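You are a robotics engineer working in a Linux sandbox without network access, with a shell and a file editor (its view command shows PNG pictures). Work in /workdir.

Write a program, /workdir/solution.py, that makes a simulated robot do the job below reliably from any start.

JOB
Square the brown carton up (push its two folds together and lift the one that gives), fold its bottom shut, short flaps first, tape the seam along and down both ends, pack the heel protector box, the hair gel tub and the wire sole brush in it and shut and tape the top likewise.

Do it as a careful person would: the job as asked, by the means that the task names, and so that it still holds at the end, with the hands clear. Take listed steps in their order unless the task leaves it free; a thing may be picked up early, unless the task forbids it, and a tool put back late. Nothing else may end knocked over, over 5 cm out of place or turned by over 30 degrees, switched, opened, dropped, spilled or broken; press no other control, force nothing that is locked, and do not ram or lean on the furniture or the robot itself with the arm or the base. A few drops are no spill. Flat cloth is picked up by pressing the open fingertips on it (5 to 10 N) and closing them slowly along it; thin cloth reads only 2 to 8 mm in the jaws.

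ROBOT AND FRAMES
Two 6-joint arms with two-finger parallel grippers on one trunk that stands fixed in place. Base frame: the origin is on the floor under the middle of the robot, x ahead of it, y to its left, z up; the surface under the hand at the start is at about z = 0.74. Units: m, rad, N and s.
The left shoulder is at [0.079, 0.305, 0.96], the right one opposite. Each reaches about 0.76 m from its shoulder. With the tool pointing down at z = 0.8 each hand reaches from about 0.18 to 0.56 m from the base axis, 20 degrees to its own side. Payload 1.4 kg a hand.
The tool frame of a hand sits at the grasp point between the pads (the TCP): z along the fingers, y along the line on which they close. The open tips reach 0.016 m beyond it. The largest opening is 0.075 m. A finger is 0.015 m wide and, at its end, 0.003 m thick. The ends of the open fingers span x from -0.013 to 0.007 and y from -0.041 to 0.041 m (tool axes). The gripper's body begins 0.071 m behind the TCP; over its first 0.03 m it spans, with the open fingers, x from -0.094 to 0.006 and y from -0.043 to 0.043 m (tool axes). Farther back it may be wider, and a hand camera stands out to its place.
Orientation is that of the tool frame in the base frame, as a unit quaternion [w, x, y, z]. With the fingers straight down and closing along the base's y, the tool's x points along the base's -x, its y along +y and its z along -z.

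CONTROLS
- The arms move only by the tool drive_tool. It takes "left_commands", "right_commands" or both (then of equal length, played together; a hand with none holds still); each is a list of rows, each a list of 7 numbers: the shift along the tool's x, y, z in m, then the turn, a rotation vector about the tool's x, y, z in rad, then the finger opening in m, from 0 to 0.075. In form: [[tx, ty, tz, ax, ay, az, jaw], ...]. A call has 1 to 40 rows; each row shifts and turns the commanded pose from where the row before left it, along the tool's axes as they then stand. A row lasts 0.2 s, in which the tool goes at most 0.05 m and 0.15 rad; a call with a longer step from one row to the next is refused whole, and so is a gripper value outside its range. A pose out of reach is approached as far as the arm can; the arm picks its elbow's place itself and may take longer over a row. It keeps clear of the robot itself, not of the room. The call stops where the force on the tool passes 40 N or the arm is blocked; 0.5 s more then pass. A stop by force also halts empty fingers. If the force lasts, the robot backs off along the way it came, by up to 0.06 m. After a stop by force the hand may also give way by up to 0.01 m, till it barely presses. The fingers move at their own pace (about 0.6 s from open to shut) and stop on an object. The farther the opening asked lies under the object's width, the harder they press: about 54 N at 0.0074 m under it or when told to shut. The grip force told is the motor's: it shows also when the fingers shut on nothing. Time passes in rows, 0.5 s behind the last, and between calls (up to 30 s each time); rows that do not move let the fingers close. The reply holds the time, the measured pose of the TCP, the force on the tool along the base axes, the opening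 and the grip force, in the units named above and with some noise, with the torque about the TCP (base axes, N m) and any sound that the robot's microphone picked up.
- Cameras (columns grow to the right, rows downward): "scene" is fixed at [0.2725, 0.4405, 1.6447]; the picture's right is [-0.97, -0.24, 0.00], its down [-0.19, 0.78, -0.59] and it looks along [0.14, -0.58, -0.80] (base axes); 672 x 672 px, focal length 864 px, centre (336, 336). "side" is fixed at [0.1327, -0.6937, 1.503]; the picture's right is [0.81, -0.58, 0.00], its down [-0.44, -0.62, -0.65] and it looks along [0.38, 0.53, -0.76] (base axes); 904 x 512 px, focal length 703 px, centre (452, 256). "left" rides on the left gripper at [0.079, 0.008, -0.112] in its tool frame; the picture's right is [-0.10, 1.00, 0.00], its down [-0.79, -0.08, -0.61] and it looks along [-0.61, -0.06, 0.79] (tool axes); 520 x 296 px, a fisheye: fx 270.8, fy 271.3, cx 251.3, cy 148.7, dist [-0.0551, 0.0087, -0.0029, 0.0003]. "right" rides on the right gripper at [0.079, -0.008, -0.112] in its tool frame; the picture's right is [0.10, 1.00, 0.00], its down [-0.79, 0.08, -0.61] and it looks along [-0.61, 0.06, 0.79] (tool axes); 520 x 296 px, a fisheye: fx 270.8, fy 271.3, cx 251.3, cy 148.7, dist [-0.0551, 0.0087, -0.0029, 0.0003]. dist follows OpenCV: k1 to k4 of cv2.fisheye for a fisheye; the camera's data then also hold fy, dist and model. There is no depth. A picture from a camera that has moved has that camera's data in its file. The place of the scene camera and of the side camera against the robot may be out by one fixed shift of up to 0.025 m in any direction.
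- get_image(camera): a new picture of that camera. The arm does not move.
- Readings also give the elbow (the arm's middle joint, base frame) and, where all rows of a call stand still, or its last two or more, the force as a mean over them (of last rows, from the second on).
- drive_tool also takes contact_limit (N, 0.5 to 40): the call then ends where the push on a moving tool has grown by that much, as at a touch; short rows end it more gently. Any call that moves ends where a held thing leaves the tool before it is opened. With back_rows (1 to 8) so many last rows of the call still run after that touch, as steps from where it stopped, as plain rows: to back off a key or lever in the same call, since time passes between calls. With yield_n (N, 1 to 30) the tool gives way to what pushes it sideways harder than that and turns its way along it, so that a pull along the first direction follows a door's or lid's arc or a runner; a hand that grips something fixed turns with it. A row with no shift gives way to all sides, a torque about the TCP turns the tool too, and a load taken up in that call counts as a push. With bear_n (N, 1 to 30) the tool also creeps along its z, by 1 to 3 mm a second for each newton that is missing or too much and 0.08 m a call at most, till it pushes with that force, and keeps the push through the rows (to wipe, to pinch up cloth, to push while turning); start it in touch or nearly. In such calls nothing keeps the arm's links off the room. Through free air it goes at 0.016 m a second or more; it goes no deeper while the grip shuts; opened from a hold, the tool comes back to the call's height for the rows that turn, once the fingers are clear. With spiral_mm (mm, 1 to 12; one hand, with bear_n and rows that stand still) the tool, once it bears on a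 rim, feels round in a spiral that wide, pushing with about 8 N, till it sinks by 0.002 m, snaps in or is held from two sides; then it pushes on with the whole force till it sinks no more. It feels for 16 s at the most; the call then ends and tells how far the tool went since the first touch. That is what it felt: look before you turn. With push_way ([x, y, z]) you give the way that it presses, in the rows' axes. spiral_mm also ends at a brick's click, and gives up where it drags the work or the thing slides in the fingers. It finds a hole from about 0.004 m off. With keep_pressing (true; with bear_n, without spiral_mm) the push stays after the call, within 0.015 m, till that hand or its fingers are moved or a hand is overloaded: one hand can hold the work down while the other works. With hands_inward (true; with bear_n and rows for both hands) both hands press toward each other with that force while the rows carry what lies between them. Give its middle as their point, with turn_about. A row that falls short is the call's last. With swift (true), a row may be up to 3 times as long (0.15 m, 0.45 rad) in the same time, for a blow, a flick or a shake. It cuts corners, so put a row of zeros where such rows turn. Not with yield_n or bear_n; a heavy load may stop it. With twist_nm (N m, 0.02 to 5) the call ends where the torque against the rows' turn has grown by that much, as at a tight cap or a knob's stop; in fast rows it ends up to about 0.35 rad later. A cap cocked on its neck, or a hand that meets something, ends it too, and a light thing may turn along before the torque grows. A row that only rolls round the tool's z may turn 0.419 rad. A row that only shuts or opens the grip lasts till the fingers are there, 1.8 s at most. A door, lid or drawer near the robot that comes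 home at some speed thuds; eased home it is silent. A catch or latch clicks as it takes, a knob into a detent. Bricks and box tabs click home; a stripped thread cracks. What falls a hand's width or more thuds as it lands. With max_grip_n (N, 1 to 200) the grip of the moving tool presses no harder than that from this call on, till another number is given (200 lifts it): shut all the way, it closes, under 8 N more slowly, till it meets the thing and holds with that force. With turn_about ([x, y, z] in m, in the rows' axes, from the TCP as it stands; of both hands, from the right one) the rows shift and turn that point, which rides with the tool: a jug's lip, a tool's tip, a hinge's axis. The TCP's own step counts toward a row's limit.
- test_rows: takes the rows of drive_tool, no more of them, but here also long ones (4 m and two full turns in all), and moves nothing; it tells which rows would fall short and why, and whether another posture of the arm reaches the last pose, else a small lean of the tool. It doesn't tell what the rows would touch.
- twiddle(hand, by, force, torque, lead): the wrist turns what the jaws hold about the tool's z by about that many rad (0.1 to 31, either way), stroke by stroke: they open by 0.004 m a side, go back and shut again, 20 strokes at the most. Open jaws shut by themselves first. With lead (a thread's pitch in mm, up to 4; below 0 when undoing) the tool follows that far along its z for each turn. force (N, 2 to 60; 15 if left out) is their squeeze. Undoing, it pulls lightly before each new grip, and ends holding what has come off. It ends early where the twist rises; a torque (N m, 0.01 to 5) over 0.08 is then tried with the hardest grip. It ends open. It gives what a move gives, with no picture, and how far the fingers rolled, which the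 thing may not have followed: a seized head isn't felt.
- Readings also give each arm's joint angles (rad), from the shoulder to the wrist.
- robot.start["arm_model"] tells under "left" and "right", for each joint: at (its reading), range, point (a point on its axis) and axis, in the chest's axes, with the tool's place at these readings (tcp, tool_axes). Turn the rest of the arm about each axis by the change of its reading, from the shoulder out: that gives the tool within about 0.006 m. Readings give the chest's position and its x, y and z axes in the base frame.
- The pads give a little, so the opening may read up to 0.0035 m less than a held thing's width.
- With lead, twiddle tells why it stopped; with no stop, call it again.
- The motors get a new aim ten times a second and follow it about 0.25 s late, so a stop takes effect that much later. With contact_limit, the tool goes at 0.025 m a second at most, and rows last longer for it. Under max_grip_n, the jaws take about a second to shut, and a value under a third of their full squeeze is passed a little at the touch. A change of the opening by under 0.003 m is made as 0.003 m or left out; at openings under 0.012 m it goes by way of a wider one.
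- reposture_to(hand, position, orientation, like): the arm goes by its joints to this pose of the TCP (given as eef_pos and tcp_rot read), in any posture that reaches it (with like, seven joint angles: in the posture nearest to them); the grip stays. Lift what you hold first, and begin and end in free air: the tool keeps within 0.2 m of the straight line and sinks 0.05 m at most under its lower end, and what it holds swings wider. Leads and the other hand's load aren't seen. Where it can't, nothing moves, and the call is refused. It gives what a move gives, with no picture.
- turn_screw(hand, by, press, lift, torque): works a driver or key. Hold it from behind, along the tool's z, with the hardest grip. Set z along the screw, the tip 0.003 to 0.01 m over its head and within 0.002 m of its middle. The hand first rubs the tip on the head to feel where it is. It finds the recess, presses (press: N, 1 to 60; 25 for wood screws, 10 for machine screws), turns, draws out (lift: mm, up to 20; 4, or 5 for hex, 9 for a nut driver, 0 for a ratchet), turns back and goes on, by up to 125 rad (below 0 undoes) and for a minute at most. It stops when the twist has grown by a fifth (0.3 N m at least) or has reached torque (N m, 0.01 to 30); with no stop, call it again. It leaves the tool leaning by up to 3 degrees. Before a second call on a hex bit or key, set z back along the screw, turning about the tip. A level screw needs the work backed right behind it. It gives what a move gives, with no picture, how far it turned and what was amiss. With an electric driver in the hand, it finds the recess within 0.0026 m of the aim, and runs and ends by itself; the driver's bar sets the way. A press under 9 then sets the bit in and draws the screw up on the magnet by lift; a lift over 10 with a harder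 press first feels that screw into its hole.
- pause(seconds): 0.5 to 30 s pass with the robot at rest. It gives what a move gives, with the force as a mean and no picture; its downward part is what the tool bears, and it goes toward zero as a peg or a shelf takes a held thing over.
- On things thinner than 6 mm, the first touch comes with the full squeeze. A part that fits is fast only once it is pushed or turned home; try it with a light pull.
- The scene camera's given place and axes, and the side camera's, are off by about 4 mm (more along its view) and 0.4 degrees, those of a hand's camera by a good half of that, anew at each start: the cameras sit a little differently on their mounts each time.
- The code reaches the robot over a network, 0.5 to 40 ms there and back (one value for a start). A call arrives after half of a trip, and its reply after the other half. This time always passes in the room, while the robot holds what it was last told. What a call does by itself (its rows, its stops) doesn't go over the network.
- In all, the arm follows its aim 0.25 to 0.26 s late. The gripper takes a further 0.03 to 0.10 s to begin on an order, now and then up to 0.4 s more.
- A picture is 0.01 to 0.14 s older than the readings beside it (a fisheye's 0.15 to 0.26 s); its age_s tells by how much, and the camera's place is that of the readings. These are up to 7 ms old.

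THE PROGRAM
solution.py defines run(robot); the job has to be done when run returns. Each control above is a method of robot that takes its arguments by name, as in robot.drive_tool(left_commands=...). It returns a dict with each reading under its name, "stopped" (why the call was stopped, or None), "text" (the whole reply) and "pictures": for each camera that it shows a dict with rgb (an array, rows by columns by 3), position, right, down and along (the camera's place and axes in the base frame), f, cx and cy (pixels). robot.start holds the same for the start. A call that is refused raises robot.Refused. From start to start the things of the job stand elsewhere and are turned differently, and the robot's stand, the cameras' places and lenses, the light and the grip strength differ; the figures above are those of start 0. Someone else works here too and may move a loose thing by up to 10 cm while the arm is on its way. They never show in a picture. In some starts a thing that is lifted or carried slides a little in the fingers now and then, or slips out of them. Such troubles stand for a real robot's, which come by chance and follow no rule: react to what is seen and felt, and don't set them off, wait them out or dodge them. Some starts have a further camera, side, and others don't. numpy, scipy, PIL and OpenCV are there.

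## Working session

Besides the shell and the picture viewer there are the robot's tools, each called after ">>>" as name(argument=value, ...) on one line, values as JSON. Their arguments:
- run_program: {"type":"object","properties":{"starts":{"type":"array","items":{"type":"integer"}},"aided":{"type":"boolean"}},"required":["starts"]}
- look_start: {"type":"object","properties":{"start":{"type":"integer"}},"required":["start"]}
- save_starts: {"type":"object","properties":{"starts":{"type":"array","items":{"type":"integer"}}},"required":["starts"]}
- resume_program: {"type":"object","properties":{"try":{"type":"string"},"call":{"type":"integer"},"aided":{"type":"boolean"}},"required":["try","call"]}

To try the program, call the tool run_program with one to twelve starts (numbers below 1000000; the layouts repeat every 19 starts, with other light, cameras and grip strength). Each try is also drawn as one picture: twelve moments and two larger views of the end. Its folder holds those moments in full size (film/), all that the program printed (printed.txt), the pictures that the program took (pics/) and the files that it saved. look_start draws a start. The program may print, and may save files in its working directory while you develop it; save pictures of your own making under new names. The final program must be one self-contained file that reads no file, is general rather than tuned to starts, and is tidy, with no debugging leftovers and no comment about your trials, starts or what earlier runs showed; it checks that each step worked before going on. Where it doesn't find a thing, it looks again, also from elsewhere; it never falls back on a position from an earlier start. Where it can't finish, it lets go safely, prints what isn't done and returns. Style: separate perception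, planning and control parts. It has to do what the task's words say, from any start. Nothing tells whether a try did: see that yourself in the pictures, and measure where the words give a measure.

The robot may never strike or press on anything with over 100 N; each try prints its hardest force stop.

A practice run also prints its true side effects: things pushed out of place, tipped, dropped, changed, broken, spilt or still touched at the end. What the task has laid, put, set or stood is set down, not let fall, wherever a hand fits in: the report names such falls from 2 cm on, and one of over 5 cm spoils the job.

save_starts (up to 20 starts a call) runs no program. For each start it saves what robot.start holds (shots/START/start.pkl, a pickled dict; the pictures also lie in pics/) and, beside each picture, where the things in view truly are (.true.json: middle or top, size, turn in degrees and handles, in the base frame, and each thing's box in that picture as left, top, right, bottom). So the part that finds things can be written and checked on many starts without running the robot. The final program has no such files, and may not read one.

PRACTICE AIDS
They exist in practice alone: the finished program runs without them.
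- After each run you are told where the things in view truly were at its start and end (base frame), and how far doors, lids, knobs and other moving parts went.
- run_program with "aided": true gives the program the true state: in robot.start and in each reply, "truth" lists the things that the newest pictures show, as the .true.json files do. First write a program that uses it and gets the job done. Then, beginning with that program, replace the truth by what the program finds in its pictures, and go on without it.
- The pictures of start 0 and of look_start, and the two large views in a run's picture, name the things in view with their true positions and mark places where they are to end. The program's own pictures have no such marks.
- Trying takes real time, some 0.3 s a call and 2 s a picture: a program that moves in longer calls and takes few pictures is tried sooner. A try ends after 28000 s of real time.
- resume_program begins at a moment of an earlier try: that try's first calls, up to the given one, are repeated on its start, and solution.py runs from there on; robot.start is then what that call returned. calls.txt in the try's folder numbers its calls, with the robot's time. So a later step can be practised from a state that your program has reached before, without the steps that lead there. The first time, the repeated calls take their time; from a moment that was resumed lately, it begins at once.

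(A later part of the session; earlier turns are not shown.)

```bash
cd /workdir; ls; wc -l src/* exp/close.py exp/gun.py exp/h1.py
```

```text
__pycache__
exp
pics
runs
shots
solution.py
src
start0
states
tmp
tools
  170 src/a_geom.py
   62 src/b0_camera.py
   68 src/b1_things.py
  135 src/b8_space.py
   53 src/b9_plans.py
  189 src/c_control.py
  141 src/dbg.py
   95 exp/close.py
   25 exp/gun.py
   19 exp/h1.py
  957 total
```

```bash
cd /workdir; cat src/a_geom.py src/b0_camera.py src/b1_things.py
```

```text
import math

import cv2
import numpy as np
from scipy import ndimage, optimize
from scipy.spatial.transform import Rotation

# =============================================================================
# Geometry
# =============================================================================

X, Y, Z = np.eye(3)
DEG = math.pi / 180


def vec(*v):
    return np.array(v, float)


def unit(v):
    v = np.asarray(v, float)
    return v / np.linalg.norm(v, axis=-1, keepdims=True)


def wrap(a):
    return (a + math.pi) % (2 * math.pi) - math.pi


def rot(turn):
    """The matrix of a rotation vector, or a stack of them."""
    turn = np.asarray(turn, float)
    if turn.ndim == 1:
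        return cv2.Rodrigues(turn)[0]
    return Rotation.from_rotvec(turn.reshape(-1, 3)).as_matrix().reshape(*turn.shape, 3)


def rotvec(R):
    return Rotation.from_matrix(R).as_rotvec()


def pose(p=(0, 0, 0), R=np.eye(3)):
    p = np.asarray(p, float)
    T = np.zeros(np.broadcast_shapes(p.shape[:-1], R.shape[:-2]) + (4, 4))
    T[..., :3, :3], T[..., :3, 3], T[..., 3, 3] = R, p, 1
    return T


def inverse(T):
    R = np.swapaxes(T[..., :3, :3], -1, -2)
    return pose(-(R @ T[..., :3, 3:])[..., 0], R)


def apply(T, points):
    """Points moved by a pose; a stack of poses gives a stack of results."""
    points = np.asarray(points, float)
    shift = T[..., :3, 3] if points.ndim == 1 else T[..., None, :3, 3]
    return points @ np.swapaxes(T[..., :3, :3], -1, -2) + shift


def shifted(T, shift):
    return pose(T[..., :3, 3] + shift, T[..., :3, :3])


def turn_about(point, turn):
    R = rot(turn)
    return pose(point - R @ point, R)


def blend(A, B, s):
    turn = rotvec(A[:3, :3].T @ B[:3, :3])
    return pose((1 - s) * A[:3, 3] + s * B[:3, 3], A[:3, :3] @ rot(s * turn))


def gap(A, B):
    """Distance and angle between two poses."""
    return (float(np.linalg.norm(A[:3, 3] - B[:3, 3])),
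            float(np.linalg.norm(rotvec(A[:3, :3].T @ B[:3, :3]))))


def yaw_of(T):
    return math.atan2(T[1, 0], T[0, 0])


def axes(z, y):
    """Tool axes with the fingers along z, closing along y as nearly as can be."""
    z = unit(z)
    x = unit(np.cross(y, z))
    return np.stack(np.broadcast_arrays(x, np.cross(z, x), z), -1)


def hand(yaw=0.0, pitch=0.0, lean=0.0):
    """Fingers down, facing yaw; then their tips swung forward (pitch) and to the left (lean)."""
    return rot(Z * yaw) @ rot(X * lean) @ rot(-Y * pitch) @ np.diag([-1.0, 1.0, -1.0])


class Kinematics:
    """Closed-form model of one arm, with the measures that the robot tells."""

    def __init__(self, model, chest):
        used = [0, 1, 3, 4, 5, 6]
        self.at = np.array(model["at"])[used]
        self.limits = np.array(model["range"])[used]
        self.points = np.array(model["point"])[used] + chest
        self.axes = np.array([unit(a) for a in np.array(model["axis"])[used]])
        self.twists = np.zeros((6, 4, 4))
        self.twists[:, :3, :3] = np.cross(np.eye(3), self.axes[:, None])
        self.twists[:, :3, 3] = np.cross(self.points, self.axes)
        self.home = pose(np.array(model["tcp"]) + chest,
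                         Rotation.from_matrix(np.array(model["tool_axes"]).T).as_matrix())
        base, shoulder, elbow, wrist, _, roll = self.points
        along = self.home[:3, 2]
        centre = roll + along * ((self.points[4] - roll) @ along)
        self.centre = apply(inverse(self.home), centre)
        self.base = base
        self.shoulder = (np.linalg.norm((shoulder - base)[:2]), shoulder[2])
        self.links = [np.linalg.norm(b - a) for a, b in ((shoulder, elbow), (elbow, wrist), (wrist, centre))]
        self.signs, self.zero = np.ones(6), np.zeros(6)
        angles = self._angles(self.home)[0]
        for i in range(6):
            moved = self.forward(self.at + 0.05 * np.eye(6)[i])
            self.signs[i] = np.sign(self._angles(moved)[0][i] - angles[i])
        self.zero = self.at - self.signs * angles

    def frames(self, q):
        """The rigid motion of every link away from the posture of the model."""
        turns = (q - self.at)[..., None, None]
        steps = np.eye(4) + np.sin(turns) * self.twists + (1 - np.cos(turns)) * (self.twists @ self.twists)
        for i in range(1, 6):
            steps[..., i, :, :] = steps[..., i - 1, :, :] @ steps[..., i, :, :]
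        return steps

    def forward(self, q):
        return self.frames(q)[..., -1, :, :] @ self.home

    def jacobian(self, q, point):
        """Six columns: how a point on the tool shifts (top) and the tool turns (bottom) with each joint."""
        frames = self.frames(q)
        axis = (frames[..., :3, :3] @ self.axes[:, :, None])[..., 0]
        on_axis = (frames[..., :3, :3] @ self.points[:, :, None])[..., 0] + frames[..., :3, 3]
        return np.swapaxes(np.concatenate([np.cross(axis, point[..., None, :] - on_axis), axis], -1), -1, -2)

    def _angles(self, T):
        """Angles of the links in the arm's plane, and how much stretch is left (m)."""
        centre = apply(T, self.centre) - self.base * vec(1, 1, 0)
        heading = np.arctan2(centre[..., 1], centre[..., 0])
        local = rot(-heading[..., None] * Z) @ T[..., :3, :3]
        x, z = local[..., 0], local[..., 2]
        third = np.arctan2(z[..., 0], z[..., 2]) % (2 * math.pi)
        swing = np.arcsin(np.clip(z[..., 1], -1, 1))
        normal = np.cos(third)[..., None] * X - np.sin(third)[..., None] * Z
        roll = np.arctan2((np.cross(normal, x) * z).sum(-1), (normal * x).sum(-1))
        a, b, c = self.links
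        r = np.hypot(centre[..., 0], centre[..., 1]) - self.shoulder[0] - c * np.sin(third)
        h = centre[..., 2] - self.shoulder[1] - c * np.cos(third)
        d = np.hypot(r, h)
        bend = np.arccos(np.clip((d * d - a * a - b * b) / (2 * a * b), -1, 1))
        first = np.arctan2(r, h) - np.arctan2(b * np.sin(bend), a + b * np.cos(bend))
        return np.stack([heading, first, bend, wrap(third - first - bend), swing, roll], -1), a + b - d

    def joints(self, T):
        return self.zero + self.signs * self._angles(T)[0]

    def slack(self, q):
        """How far (rad) a posture is from the nearest joint limit, or from a straight elbow."""
        return np.minimum(np.minimum(q - self.limits[:, 0], self.limits[:, 1] - q).min(-1), q[..., 2] - 0.3)

    def margin(self, T):
        """The slack at a tool pose; below 0 the pose is out of reach."""
        angles, stretch = self._angles(T)
        return np.minimum(self.slack(self.zero + self.signs * angles), 50 * stretch - 0.1)


# =============================================================================
# Perception
# =============================================================================

class View:
    """One picture with the camera that took it."""

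    def __init__(self, picture, name=""):
        self.name = name
        self.rgb = np.ascontiguousarray(picture["rgb"])
        self.height, self.width = self.rgb.shape[:2]
        turn = np.column_stack([picture["right"], picture["down"], picture["along"]])
        self.pose = pose(picture["position"], Rotation.from_matrix(turn).as_matrix())
        self.focal = vec(picture["f"], picture.get("fy", picture["f"]))
        self.centre = vec(picture["cx"], picture["cy"]) - 0.5
        self.dist = np.array(picture["dist"]) if picture.get("model") == "fisheye" else None

    @property
    def place(self):
        return self.pose[:3, 3]

    def _bent(self, angle):
        a2 = angle * angle
        k = self.dist
        return angle * (1 + a2 * (k[0] + a2 * (k[1] + a2 * (k[2] + a2 * k[3]))))

    def project(self, points):
        p = (np.asarray(points, float) - self.place) @ self.pose[:3, :3]
        if self.dist is None:
            return p[..., :2] / np.maximum(p[..., 2:], 1e-6) * self.focal + self.centre
        r = np.maximum(np.linalg.norm(p[..., :2], axis=-1, keepdims=True), 1e-9)
        angle = np.minimum(np.arctan2(r, p[..., 2:]), 1.7)
        return p[..., :2] / r * self._bent(angle) * self.focal + self.centre

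    def rays(self, pixels):
        d = (np.asarray(pixels, float) - self.centre) / self.focal
        if self.dist is None:
            p = np.concatenate([d, np.ones_like(d[..., :1])], -1)
            p /= np.linalg.norm(p, axis=-1, keepdims=True)
        else:
            r = np.maximum(np.linalg.norm(d, axis=-1, keepdims=True), 1e-9)
            angle = r.copy()
            for _ in range(8):
                angle = angle + (r - self._bent(angle))
            p = np.concatenate([d / r * np.sin(angle), np.cos(angle)], -1)
        return p @ self.pose[:3, :3].T

    def on_level(self, pixels, z):
        """Where the pixels' rays meet the level plane at that height."""
        d = self.rays(pixels)
        return self.place + d * ((z - self.place[2]) / np.minimum(d[..., 2:], -1e-6))

    def inside(self, pixels, border=0):
        return ((pixels[..., 0] >= border) & (pixels[..., 0] <= self.width - 1 - border)
                & (pixels[..., 1] >= border) & (pixels[..., 1] <= self.height - 1 - border))

    def sample(self, image, points):
        """The image's values at a two-dimensional array of points in space."""
        pixels = np.clip(self.project(points), -9, 4000).astype(np.float32)
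        return cv2.remap(image, pixels[..., 0], pixels[..., 1], cv2.INTER_LINEAR)


class Block:
    """A box that the arms keep clear of."""

    def __init__(self, frame, size):
        self.frame, self.half = frame, np.asarray(size, float) / 2


class Carton:
    """The carton: origin in its middle, x along the long walls, z from the bottom to the top.

    Sides 0 to 3 face +x, +y, -x and -y. The ends are -1 (bottom) and 1 (top). The skew is how far the short walls
    are from square, and a flap's angle counts inward from the plane of its wall.
    """

    LENGTH, WIDTH, CARD, FLAP = 0.2, 0.13, 0.0036, 0.066
    HINGE = (0.0443, 0.0482)  # from the middle to the flaps of a short and of a long wall

    def __init__(self, frame, skew=0.0, flaps=None):
        self.frame, self.skew = frame, skew
        self.flaps = {end: np.zeros(4) if flaps is None else np.array(flaps[end], float) for end in (-1, 1)}

    def moved(self, frame):
        return Carton(frame, self.skew, self.flaps)

    def folded(self, angles):
        """The same carton with some of the flaps at its +z end, by side, at other angles."""
        other = self.moved(self.frame)
        for side, angle in angles.items():
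            other.flaps[1][side] = angle
        return other

    def upright(self):
        """The same carton named so that z points up and x to the robot's right."""
        frame, skew, flaps = self.frame, self.skew, self.flaps
        if frame[2, 2] < 0:
            frame, skew = frame @ pose(R=rot(X * math.pi)), -skew
            flaps = {end: flaps[-end][[0, 3, 2, 1]] for end in (-1, 1)}
        if frame[1, 0] > 0:
            frame, flaps = frame @ pose(R=rot(Z * math.pi)), {end: np.roll(flaps[end], 2) for end in (-1, 1)}
        return Carton(frame, skew, flaps)

    def span(self, side):
        return self.LENGTH if side % 2 else self.WIDTH

    def wall(self, side, end=1):
        """A wall's frame: origin in the middle of its inner face, y outward, z toward that end."""
        sin, cos = math.sin(self.skew), math.cos(self.skew)
        sign = 1 if side < 2 else -1
        middle, out = (vec(sin, cos, 0) * self.WIDTH / 2, Y) if side % 2 else (X * self.LENGTH / 2, vec(cos, -sin, 0))
        return self.frame @ pose(sign * middle, axes(Z * end, sign * out))

    def flap(self, side, end, angle=None):
        """A flap's frame: origin in the middle of its hinge, y outward, z toward its free edge."""
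        angle = self.flaps[end][side] if angle is None else angle
        return self.wall(side, end) @ pose(Z * self.HINGE[side % 2], rot(X * angle))

    def panels(self):
        """The walls (side, 0) and the flaps (side, end) as blocks."""
        out = {}
        for side in range(4):
            out[side, 0] = Block(self.wall(side) @ pose(Y * self.CARD / 2),
                                 (self.span(side), self.CARD, 2 * self.HINGE[side % 2]))
            for end in (-1, 1):
                out[side, end] = Block(self.flap(side, end) @ pose((0, self.CARD / 2, self.FLAP / 2)),
                                       (self.span(side) - 0.005, self.CARD, self.FLAP))
        return out
```

```bash
cd /workdir; cat src/b8_space.py src/b9_plans.py
```

```text
# =============================================================================
# Planning: the room that the arms need
# =============================================================================

class Body:
    """The links and the hand of one arm as balls: rows of x, y, z and radius."""

    UPRIGHT = vec(0, 0, math.pi / 2, 0, math.pi / 2, 0)
    # Link, and the ball's place ahead of and above the shoulder in the upright posture.
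    LINKS = [(0, 0, 0, 0.05), (1, 0, 0.09, 0.04), (1, 0, 0.18, 0.04), (1, 0, 0.264, 0.052), (2, 0.05, 0.315, 0.048),
             (2, 0.11, 0.324, 0.036), (2, 0.155, 0.324, 0.036), (2, 0.2, 0.324, 0.036), (2, 0.245, 0.324, 0.046),
             (3, 0.315, 0.372, 0.038), (4, 0.319, 0.324, 0.038)]
    PALM = ([(-0.044, 0, -0.128, 0.033), (0.08, 0, -0.114, 0.018), (0.045, 0, -0.12, 0.008), (0.015, 0, -0.125, 0.008)]
            + [(x, y, -0.084, 0.019) for x in (-0.077, -0.044, -0.011) for y in (-0.026, 0, 0.026)])
    FINGER = np.array([(-0.003, 0.002, 0.011, 0.005), (-0.004, 0.003, 0.0, 0.007), (-0.008, 0.005, -0.015, 0.009),
                       (-0.009, 0.007, -0.033, 0.011), (-0.026, 0.007, -0.036, 0.011), (-0.012, 0.009, -0.056, 0.013),
                       (-0.04, 0.009, -0.056, 0.013), (-0.068, 0.009, -0.06, 0.013)])
    ENDS = 8  # so many of the last balls are the slim ends of the two fingers

    def __init__(self, kin):
        self.kin = kin
        back = [inverse(T) for T in kin.frames(self.UPRIGHT)]
        shoulder = apply(inverse(back[0]), kin.points[1])
        self.owner = [link[0] for link in self.LINKS]
        self.centres = np.array([(*apply(back[i], shoulder + vec(x, 0, z)), 1) for i, x, z, _ in self.LINKS])
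        self.radii = [link[3] for link in self.LINKS]

    def hand(self, jaw):
        fingers = np.stack([(self.FINGER + vec(0, jaw / 2, 0, 0)) * vec(1, s, 1, 1) for s in (1, -1)], 1)
        return np.vstack([self.PALM, fingers[::-1].reshape(-1, 4)])

    def balls(self, q, held):
        """The arm's balls in a posture, followed by those that ride on the tool."""
        frames = self.kin.frames(q)
        links = (frames[..., self.owner, :, :] @ self.centres[:, :, None])[..., 0]
        links[..., 3] = self.radii
        return np.concatenate([links, placed(frames[..., -1, :, :] @ self.kin.home, held)], -2)


def placed(T, balls):
    balls = np.asarray(balls, float).reshape(-1, 4)
    centres = apply(T, balls[:, :3])
    return np.concatenate([centres, np.broadcast_to(balls[:, 3:], centres.shape[:-1] + (1,))], -1)


def apart(a, b):
    """The least distance between two sets of balls."""
    p, q = a[..., :3], b[..., :3]
    squares = (p * p).sum(-1)[..., None] + (q * q).sum(-1)[..., None, :] - 2 * p @ np.swapaxes(q, -1, -2)
    return (np.sqrt(np.maximum(squares, 0)) - a[..., :, None, 3] - b[..., None, :, 3]).min((-1, -2))


class Obstacles:
    """Blocks to keep clear of, blocks that the fingertips may touch, and perhaps the other arm's balls."""

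    ARM_GAP = 0.015

    def __init__(self, blocks, balls=None, touched=()):
        self.count = len(blocks)
        blocks = [*blocks, *touched]
        back = inverse(np.array([b.frame for b in blocks]))
        self.turns, self.shifts = back[:, :3, :3].reshape(-1, 3).T, back[:, :3, 3].ravel()
        self.halves = np.array([b.half for b in blocks]).ravel()
        self.balls = balls

    def distances(self, balls):
        """Rows for the balls, columns for the blocks."""
        d = np.abs(balls[..., :3] @ self.turns + self.shifts) - self.halves
        x, y, z = d[..., 0::3], d[..., 1::3], d[..., 2::3]
        outside = np.sqrt(np.maximum(x, 0) ** 2 + np.maximum(y, 0) ** 2 + np.maximum(z, 0) ** 2)
        d = outside + np.minimum(np.maximum(np.maximum(x, y), z), 0) - balls[..., 3:]
        d[..., -Body.ENDS:, self.count:] = np.inf
        return d

    def room(self, balls):
        room = self.distances(balls).min((-1, -2))
        return room if self.balls is None else np.minimum(room, apart(balls, self.balls) - self.ARM_GAP)


def find_route(body, held, obstacles, start, goal, wanted=0.03):
    """Postures that lead from one posture to another with room to spare, or None."""
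    kin = body.kin
    low, high = np.minimum(kin.limits[:, 0] + 0.1, np.minimum(start, goal)), np.maximum(kin.limits[:, 1] - 0.1, np.maximum(start, goal))
    low[2] = min(0.5, start[2], goal[2])
    weights = vec(0.45, 0.45, 0.35, 0.2, 0.17, 0.08)
    ends = [(q, obstacles.room(body.balls(q, held)) - 0.002) for q in (start, goal)]
    rng = np.random.default_rng(0)

    def length(a, b):
        return np.linalg.norm((a - b) * weights, axis=-1)

    def fits(q):
        need = min(wanted, *(room + 0.15 * length(q, end) for end, room in ends))
        balls = body.balls(q, held)
        return obstacles.room(balls) >= need and np.linalg.norm(balls[len(body.LINKS) - 1, :2] - kin.base[:2]) > 0.1

    def clear(a, b):
        count = math.ceil(length(a, b) / 0.012)
        return all(fits(a + (b - a) * k / count) for k in rng.permutation(count) + 1)

    def chain(tree, i):
        return [] if i is None else chain(tree, tree[1][i]) + [tree[0][i]]

    if clear(start, goal):
        return [start, goal]
    trees = [([start], [None]), ([goal], [None])]
    for attempt in range(1500):
        (nodes, parents), (others, _) = trees[attempt % 2], trees[1 - attempt % 2]
        spread = 0.25 + attempt / 1000
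        target = np.clip(start + rng.uniform(-0.1, 1.1) * (goal - start) + rng.normal(0, spread, 6), low, high)
        near = int(length(np.array(nodes), target).argmin())
        q = nodes[near] + (target - nodes[near]) * min(1.0, rng.uniform(0.04, 0.2) / max(length(nodes[near], target), 1e-9))
        if not clear(nodes[near], q):
            continue
        nodes.append(q)
        parents.append(near)
        meet = int(length(np.array(others), q).argmin())
        if clear(q, others[meet]):
            i, j = (len(nodes) - 1, meet) if attempt % 2 == 0 else (meet, len(nodes) - 1)
            route = chain(trees[0], i) + chain(trees[1], j)[::-1]
            break
    else:
        return None
    for _ in range(40):
        i, j = sorted(rng.integers(0, len(route) - 1, 2))
        a, b = (route[k] + rng.uniform() * (route[k + 1] - route[k]) for k in (i, j))
        if i < j and clear(a, b):
            route = route[:i + 1] + [a, b] + route[j + 1:]
    short = [0]
    while short[-1] < len(route) - 1:
        short.append(next(k for k in range(len(route) - 1, short[-1], -1)
                          if k == short[-1] + 1 or clear(route[short[-1]], route[k])))
    return [route[k] for k in short]


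# =============================================================================
# Planning: how to hold the hand
# =============================================================================

def spread_turns():
    """Tool axes spread evenly over all ways in which the fingers point down or level."""
    out = []
    for slant in np.arange(0, 100, 9) * DEG:
        for heading in np.linspace(0, 2 * math.pi, max(1, round(36 * math.sin(slant))), endpoint=False):
            lean = rot(vec(math.sin(heading), -math.cos(heading), 0) * slant)
            out += [lean @ hand(roll) for roll in np.arange(-180, 180, 15) * DEG]
    return np.array(out)


TURNS = spread_turns()
TIP = vec(-0.003, 0, 0.016)  # the middle of the ends of the fingers


def turns_about(y, slants=np.arange(-90, 91, 5) * DEG):
    """Tool axes for fingers that close along a level line, either way round."""
    return np.concatenate([rot(np.outer(slants, y)) @ axes(-Z, y * sign) for sign in (1, -1)])


def touching(point, normal, turns, jaw=0.0):
    """Tool poses whose fingertips just touch a face over one of its points."""
    proud = np.abs(normal @ turns)[..., :2] @ vec(0.007, jaw / 2 + 0.003)
    return pose(point + proud[..., None] * normal - turns @ TIP, turns)


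class Stage:
    """One moment of a move: the poses to choose from, the push to exert and what stands round the arm."""

    def __init__(self, poses, space, push=np.zeros(3)):
        self.poses, self.space, self.push = poses, space, push


def choose(arm, stages, jaw, cost=0.0, least=0.0):
    """The pick among the stages' poses that leaves most reach and room, as a path; None where there is none."""
    margin = np.min([arm.kin.margin(s.poses) for s in stages], 0)
    able = np.flatnonzero((margin > 0.05) & np.isfinite(cost))
    if not len(able):
        return None
    margin = np.min([arm.margin(s.poses[able], s.push) for s in stages], 0)
    score = np.where(margin > 0.05, 3 * np.minimum(margin, 0.3), -np.inf) - np.broadcast_to(cost, len(stages[0].poses))[able]
    order = np.argsort(-score)[:1200]
    able, score, held = able[order], score[order], arm.held(jaw)
    room = np.min([s.space.room(arm.body.balls(arm.kin.joints(s.poses[able]), held)) for s in stages], 0)
    score = np.where(room >= least, score + 75 * np.minimum(room, 0.02), -np.inf)
    best = int(score.argmax())
    arm.note = (round(float(margin[order][best]), 2), round(float(room[best]), 4), round(float(room.max()), 4))
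    return [(s.poses[able[best]], s.push) for s in stages] if np.isfinite(score[best]) else None
```

```bash
cd /workdir; cat src/c_control.py src/dbg.py
```

```text
# =============================================================================
# Control
# =============================================================================

OPEN, SHUT = 0.075, 0.0
ROW_TIME, MAX_ROWS = 0.2, 40
SIDES = ("left", "right")
STIFFNESS = vec(80, 80, 80, 10, 10, 10)  # N m per rad, from the shoulder to the wrist
LEVERS = vec(0.5, 0.5, 0.35, 0.25, 0.19, 0.06)  # about how far the fingertips are from each joint's axis
FINGERTIP = vec(0, 0, 0.016)
NO_FORCE = np.zeros(3)


class Trouble(Exception):
    """A step that did not work."""


class Arm:
    """One arm: its model, its last reading, the pose aimed at and the pose that it was told for that."""

    def __init__(self, side, reading, model):
        self.side = side
        self.kin = Kinematics(model[side], np.array(reading["chest position"]))
        self.body = Body(self.kin)
        self.read(reading)
        self.aim, self.told = self.pose.copy(), self.pose.copy()
        self.push, self.point = NO_FORCE, FINGERTIP  # the force that this point of the tool is to exert
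        self.weight, self.weight_at = 0.0, vec(0, 0, 0)  # what the hand carries
        self.cargo = np.zeros((0, 4))
        self.trim = np.zeros(6)  # what is added to the joints against friction and unforeseen loads
        self.jaw = OPEN if self.width > OPEN - 0.003 else self.width

    def read(self, reading):
        w, x, y, z = reading[self.side + "_tcp_rot"]
        self.pose = pose(reading[self.side + "_eef_pos"], Rotation.from_quat([x, y, z, w]).as_matrix())
        self.force = np.array(reading.get(self.side + "_mean force", reading[self.side + "_ft_force"]))
        self.moment = np.array(reading[self.side + "_moment"])
        self.width = reading[self.side + "_grip_width"]
        self.q = np.array(reading[self.side + "_joint angles"])[[0, 1, 3, 4, 5, 6]]

    @property
    def lag(self):
        """From where the working point is to where it is aimed, leaving out the way in which it pushes."""
        lag = apply(self.aim, self.point) - apply(self.pose, self.point)
        return lag - self.push * (self.push @ lag) / max(self.push @ self.push, 1e-9)

    def give(self, T, push):
        """The posture at a pose, and how far its soft joints give way under the load and the push."""
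        q = self.kin.joints(T)
        torque = sum((force[..., None, :] @ self.kin.jacobian(q, apply(T, point))[..., :3, :])[..., 0, :]
                     for point, force in ((self.point, push), (self.weight_at, Z * self.weight)))
        return q, torque / STIFFNESS

    def loaded(self, T, push):
        """The pose to tell so that the soft arm stands at T while it bears its load and pushes."""
        q, give = self.give(T, push)
        return self.kin.forward(q + give + self.trim) @ inverse(self.kin.forward(q)) @ T

    def retrim(self, most):
        """Make up for what the arm trails behind its aim, with about so many newtons at most."""
        limit = most * LEVERS / STIFFNESS
        wanted = shifted(self.aim, apply(self.pose, self.point) + self.lag - apply(self.aim, self.point))
        self.trim = np.clip(self.trim + 0.8 * (self.kin.joints(wanted) - self.kin.joints(self.pose)), -limit, limit)

    def margin(self, T, push=NO_FORCE):
        """How far (rad) the arm stays from its limits at a pose, and at the pose that it is told for that."""
        q, give = self.give(T, push)
        return np.minimum(self.kin.margin(T), self.kin.slack(q + give))

    def held(self, jaw=None):
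        """The balls that ride on the tool: its cargo, then the hand."""
        return np.vstack([self.cargo, self.body.hand(max(self.jaw, self.width) if jaw is None else jaw)])

    def balls(self, T=None, jaw=None):
        return self.body.balls(self.kin.joints(self.aim if T is None else T), self.held(jaw))


class Rig:
    """The robot, driven by tool poses in the base frame. A stage is a pose, or a pose and a push."""

    def __init__(self, robot, model=None):
        self.robot = robot
        self.left, self.right = self.arms = [Arm(s, robot.start, model or robot.start["arm_model"]) for s in SIDES]
        self.reply = robot.start

    def note(self, reply):
        self.reply = reply
        for arm in self.arms:
            arm.read(reply)
        return reply

    def follow(self, paths, jaws=None, speed=0.15, spin=0.6, **options):
        """Lead the arms through their lists of stages, in step. Returns why it stopped early, or None."""
        jaws = jaws or {}
        arms = [a for a in self.arms if a in paths or a in jaws]
        steps = {a: [(a.aim, a.push, a.told)] for a in arms}
        for i in range(max([len(p) for p in paths.values()] + [1])):
            goals = {}
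            for a in arms:
                stage = paths[a][min(i, len(paths[a]) - 1)] if a in paths else (a.aim, a.push)
                aim, push = stage if isinstance(stage, tuple) else (stage, NO_FORCE)
                goals[a] = (aim, push, a.loaded(aim, push) if a in paths else a.told)
            gaps = [gap(steps[a][-1][2], goals[a][2]) for a in arms]
            count = max(1, *(math.ceil(max(d / speed, r / spin) / ROW_TIME - 1e-6) for d, r in gaps))
            for a in arms:
                start, goal = steps[a][-1], goals[a]
                steps[a] += [(blend(start[0], goal[0], s), (1 - s) * start[1] + s * goal[1], blend(start[2], goal[2], s))
                             for s in np.arange(1, count + 1) / count]
        for a in arms:
            a.jaw = float(np.clip(jaws.get(a, a.jaw), SHUT, OPEN))
        for first in range(0, len(steps[arms[0]]) - 1, MAX_ROWS):
            parts = {a: steps[a][first:first + MAX_ROWS + 1] for a in arms}
            rows = {a.side + "_commands": [self._row(A[2], B[2], a.jaw) for A, B in zip(p, p[1:])]
                    for a, p in parts.items()}
            reply = self.note(self.robot.drive_tool(**rows, **options))
            stopped = reply["stopped"] or ("out of reach" if "out of reach" in reply["text"] else None)
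            for a in arms:
                a.aim, a.push, a.told = (a.pose.copy(), NO_FORCE, a.pose.copy()) if stopped else parts[a][-1]
                a.trim = a.trim * (not stopped)
            if stopped:
                return stopped
        return None

    @staticmethod
    def _row(A, B, jaw):
        step = inverse(A) @ B
        return [float(v) for v in (*step[:3, 3], *rotvec(step[:3, :3]), jaw)]

    def move(self, arm, *path, jaw=None, **options):
        return self.follow({arm: list(path)}, {} if jaw is None else {arm: jaw}, **options)

    def other(self, arm):
        return self.right if arm is self.left else self.left

    def travel(self, arm, goal, blocks, jaw=None, speed=0.24):
        """Take an arm through free air to a pose, round the blocks and the other arm."""
        arm.trim = np.zeros(6)
        held = arm.held(None if jaw is None else max(jaw, arm.width))
        route = find_route(arm.body, held, Obstacles(blocks, self.other(arm).balls()),
                           arm.kin.joints(arm.aim), arm.kin.joints(goal))
        if route is None:
            raise Trouble("the %s arm has no free way" % arm.side)
        path = []
        for a, b in zip(route, route[1:]):
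            count = max(1, math.ceil(np.abs(b - a).max() / 0.02))
            path += [arm.kin.forward(a + (b - a) * k / count) for k in range(1, count + 1)]
        rows = [arm.aim]
        for T, ahead in zip(path, path[1:]):
            far, turn = gap(rows[-1], ahead)
            if max(far / speed, turn / 0.7) > 0.9 * ROW_TIME:
                rows.append(T)
        return self.move(arm, *rows[1:], goal, jaw=jaw, speed=speed, spin=0.7)

    def reposture(self, arm, goal):
        """Go to a pose by the joints; this also ties the robot's commanded pose to the one on record."""
        told = arm.loaded(goal, NO_FORCE)
        x, y, z, w = Rotation.from_matrix(told[:3, :3]).as_quat()
        self.note(self.robot.reposture_to(hand=arm.side, position=told[:3, 3].tolist(), orientation=[w, x, y, z]))
        arm.aim, arm.push, arm.told = goal, NO_FORCE, told

    def creep(self, paths, most=10.0, jaws=None, near=0.005, tries=3, speed=0.06, **options):
        """Lead the arms through their stages, catching up at each, so that they keep to the way against resistance."""
        for i in range(max(len(p) for p in paths.values())):
            for _ in range(tries):
                stopped = self.follow({a: [p[min(i, len(p) - 1)]] for a, p in paths.items()},
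                                      {a: j[i] for a, j in (jaws or {}).items()}, speed=speed, **options)
                if stopped:
                    return stopped
                for a in paths:
                    a.retrim(most)
                if all(np.linalg.norm(a.lag) < near for a in paths):
                    break
        return None

    def settle(self, arm, rounds=2):
        """Take out what the soft arm trails behind its aim in free air."""
        for _ in range(rounds):
            if max(np.multiply(gap(arm.pose, arm.aim), (1, 0.1))) < 0.002:
                break
            arm.retrim(8.0)
            self.move(arm, arm.aim)

    def grip(self, arm, jaw, **options):
        return self.follow({}, {arm: jaw}, **options)

    def rest(self, seconds=0.5):
        self.note(self.robot.pause(seconds=seconds))


# ---- development helpers
import pickle, sys, os, json
np.set_printoptions(precision=4, suppress=True, linewidth=200)
MEM={}
def _key(r):
    return '/workdir/states/'+'_'.join(str(v) for v in [r['time_s'],*r['left_eef_pos'],*r['right_eef_pos']])+'.pkl'
def mark(rig,tag=''):
    """remember the bookkeeping so that a try can be resumed here"""
    rig.rest(); MEM['n']=rig.robot.n
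    pickle.dump(dict(arms=[{k:v for k,v in a.__dict__.items() if k not in ('kin','body','pose','force','moment','width','q')} for a in rig.arms],mem=MEM),open(_key(rig.reply),'wb'))
    print('MARK',tag,'t',rig.reply['time_s'],'call',rig.robot.n)
class Counter:
    def __init__(s,r): s._r=r; s.n=0; s.start=r.start; s.Refused=r.Refused
    def __getattr__(s,k):
        f=getattr(s._r,k)
        def g(**kw):
            s.n+=1
            return f(**kw)
        return g
def get_rig(robot):
    robot=Counter(robot)
    rig=Rig(robot, robot.start.get('arm_model') or pickle.load(open('/workdir/shots/0/start.pkl','rb'))['arm_model'])
    r=robot.start; now=np.array([r['time_s'],*r['left_eef_pos'],*r['right_eef_pos']])
    cand=sorted((np.linalg.norm((np.array(f[:-4].split('_'),float)-now)*([0.002]+[1]*6)),-os.path.getmtime('/workdir/states/'+f),f) for f in os.listdir('/workdir/states'))
    if r['time_s']>0: print('resume at',now,'nearest',cand[0][0])
    if r['time_s']>0 and cand[0][0]<0.03:
        d=pickle.load(open('/workdir/states/'+cand[0][2],'rb'))
        if 'arms' in d:
            for a,v in zip(rig.arms,d['arms']): a.__dict__.update(v)
        else:
            for a,t,j in zip(rig.arms,d['told'],d['jaw']): a.told=t; a.aim=t; a.jaw=j
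        MEM.update(d['mem']); robot.n=MEM.get('n',0)
    return rig
def tip_pose(p,R):
    return pose(np.array(p)-0.016*R[:,2],R)
def flat_frame(th):
    c=th['brown carton']
    return pose([c['centre'][0],c['centre'][1],0.74],rot(Z*c['yaw']*DEG))
def things(reply):
    t=reply.get('truth')
    if t is None: return {}
    if isinstance(t,dict): t=t.get('things',t)
    return {x['name']:x for x in t}
def tr(rig, names=None):
    th=things(rig.reply)
    out=[]
    c=th.get('brown carton')
    w=th.get('brown carton left wall') or th.get('brown carton right wall')
    if w and w['now']>60: out.append(box_str(th))
    elif c: out.append(f"C{c['centre']} y{c['yaw']:.0f} t{c['tilt']}".replace(', ',' '))
    g=lambda n: f"{th['brown carton '+n]['now']:.0f}" if 'brown carton '+n in th else '?'
    if th:
        out.append('W '+g('left wall')+' '+g('right wall'))
        for e in ('bottom','top'): out.append(e[0]+' '+' '.join(g(f'{s} {e} flap') for s in ('left','right','front','back')))
    for n in names or []:
        if n in th: out.append(f"{n.split()[-1]} {th[n]['centre']} y{th[n]['yaw']} t{th[n].get('tilt')}".replace(', ',' '))
    return '|'.join(out)
def I(v,k=1): return '('+' '.join(f'{x*k:.0f}' for x in v)+')'
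def st(rig, tag, arms=None, names=None):
    s=f"[{tag}] "
    for a in (rig.arms if arms is None else arms):
        d=a.pose[:3,3]-a.aim[:3,3]
        s+=f"{a.side[0].upper()}{I(a.pose[:3,3],1000)} lag{I(d,1000)} F{I(a.force)} "
    extra=''
    print(s+tr(rig,names), ('STOP '+str(rig.reply['stopped'])[:80]) if rig.reply.get('stopped') else '', extra or '')
_n=[0]
def snap(rig, tag, *cams):
    for c in cams:
        r=rig.robot.get_image(camera=c)
        if 'truth' in r: rig.reply=dict(rig.reply, truth=r['truth'])
        p=r['pictures'][c]
        _n[0]+=1
        cv2.imwrite(f"s{_n[0]:03d}_{tag}_{c}.png", p['rgb'][:,:,::-1])
        pickle.dump(dict(pic=p, truth=things(r), q={a.side:a.q for a in rig.arms}, pose={a.side:a.pose for a in rig.arms}), open(f"s{_n[0]:03d}_{tag}_{c}.pkl",'wb'))

LOG=[]
_follow=Rig.follow
def _logged(self,*a,**k):
    for arm,p in a[0].items():
        m=min(arm.kin.margin(arm.loaded(*(s if isinstance(s,tuple) else (s,NO_FORCE)))) for s in p)
        if m<0.01: print('!!MARGIN',arm.side,round(m,3))
    r=_follow(self,*a,**k)
    extra=[l for l in self.reply['text'].split('\n') if not l.startswith(('time_s','left_','right_','chest','left joints allow','right joints allow'))]
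    if extra: print('  <'+' | '.join(extra)[:200].replace('heard: ','')+'>',end='')
    LOG.append(dict(t=self.reply['time_s'],stop=r,truth=things(self.reply),**{x.side:dict(told=x.told.copy(),aim=x.aim.copy(),text=self.reply['text'],pose=x.pose.copy(),q=x.q.copy(),F=x.force.copy(),M=x.moment.copy(),w=x.width) for x in self.arms}))
    with open('log.pkl','ab') as f: pickle.dump(LOG[-1],f)
    return r
Rig.follow=_logged
def load_log(d):
    out=[]
    with open(d+'/log.pkl','rb') as f:
        while True:
            try: out.append(pickle.load(f))
            except EOFError: return out

def true_carton(th):
    NAMES={0:'right',1:'front',2:'left',3:'back'}
    g=lambda n: th.get('brown carton'+n)
    w=g(' left wall') or g(' right wall')
    ang=w['now'] if w else 180-g(' back wall')['now'] if g(' back wall') else 90
    c=Carton(np.eye(4),(ang-90)*DEG); A=[];B=[]
    for s,n in NAMES.items():
        t=g('' if n=='front' else f' {n} wall')
        if t: A.append(apply(c.wall(s),[0,0.0018,0])); B.append(t['centre'])
        for e,en in ((-1,'bottom'),(1,'top')):
            t=g(f' {n} {en} flap')
            if t: A.append(c.flap(s,e)[:3,3]); B.append(t['pivot']); c.flaps[e][s]=t['now']*DEG
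    A=np.array(A);B=np.array(B)
    if len(A)<3: return None
    R=Rotation.align_vectors(B-B.mean(0),A-A.mean(0))[0].as_matrix()
    c.frame=pose(B.mean(0)-R@A.mean(0),R)
    return c
def box_str(th):
    c=true_carton(th)
    return '?' if c is None else f"box{I(c.frame[:3,3],1000)} yaw{yaw_of(c.frame)/DEG:.0f} up{I(c.frame[:3,2],100)}"
def true_blocks(th, carton=True, skip=()):
    out=[Block(pose([0.75,0,0.69]),(1.0,2.4,0.1))]
    for n,t in th.items():
        if 'size' in t and 'centre' in t and not n.startswith('brown') and n not in skip:
            out.append(Block(pose(t['centre'],rot(Z*t['yaw']*DEG)),t['size']))
    if carton and true_carton(th): out+=list(true_carton(th).panels().values())
    return out
def see(rig,cams=('scene','side')):
    """merge what the fixed cameras truly show into MEM['th']"""
    th={k:v for k,v in MEM.get('th',{}).items() if not k.startswith('brown')}
    for c in cams:
        try: th.update(things(rig.robot.get_image(camera=c)))
        except rig.robot.Refused: pass
    MEM['th']=th; rig.reply=dict(rig.reply,truth=list(th.values()))
    return th
def why(arm,stages,jaw,k=3):
    """which stage, ball and block bind the best reachable candidates"""
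    m=np.min([arm.margin(s.poses,s.push) for s in stages],0); ok=np.flatnonzero(m>0.05)
    if not len(ok): print('no reach; best',m.max(),[round(float(arm.margin(s.poses,s.push).max()),2) for s in stages]); return
    B=[arm.body.balls(arm.kin.joints(s.poses[ok]),arm.held(jaw)) for s in stages]
    room=np.array([s.space.room(b) for s,b in zip(stages,B)])
    for j in np.argsort(-room.min(0))[:k]:
        i=room[:,j].argmin(); d=stages[i].space.distances(B[i][j]); w=np.unravel_index(d.argmin(),d.shape)
        print(' z',I(stages[i].poses[ok[j]][:3,2],100),'x',I(stages[i].poses[ok[j]][:3,0],100),'rooms',I(room[:,j],1000),'ball,block',int(w[0]),int(w[1]),I([d.min()],1000))
```

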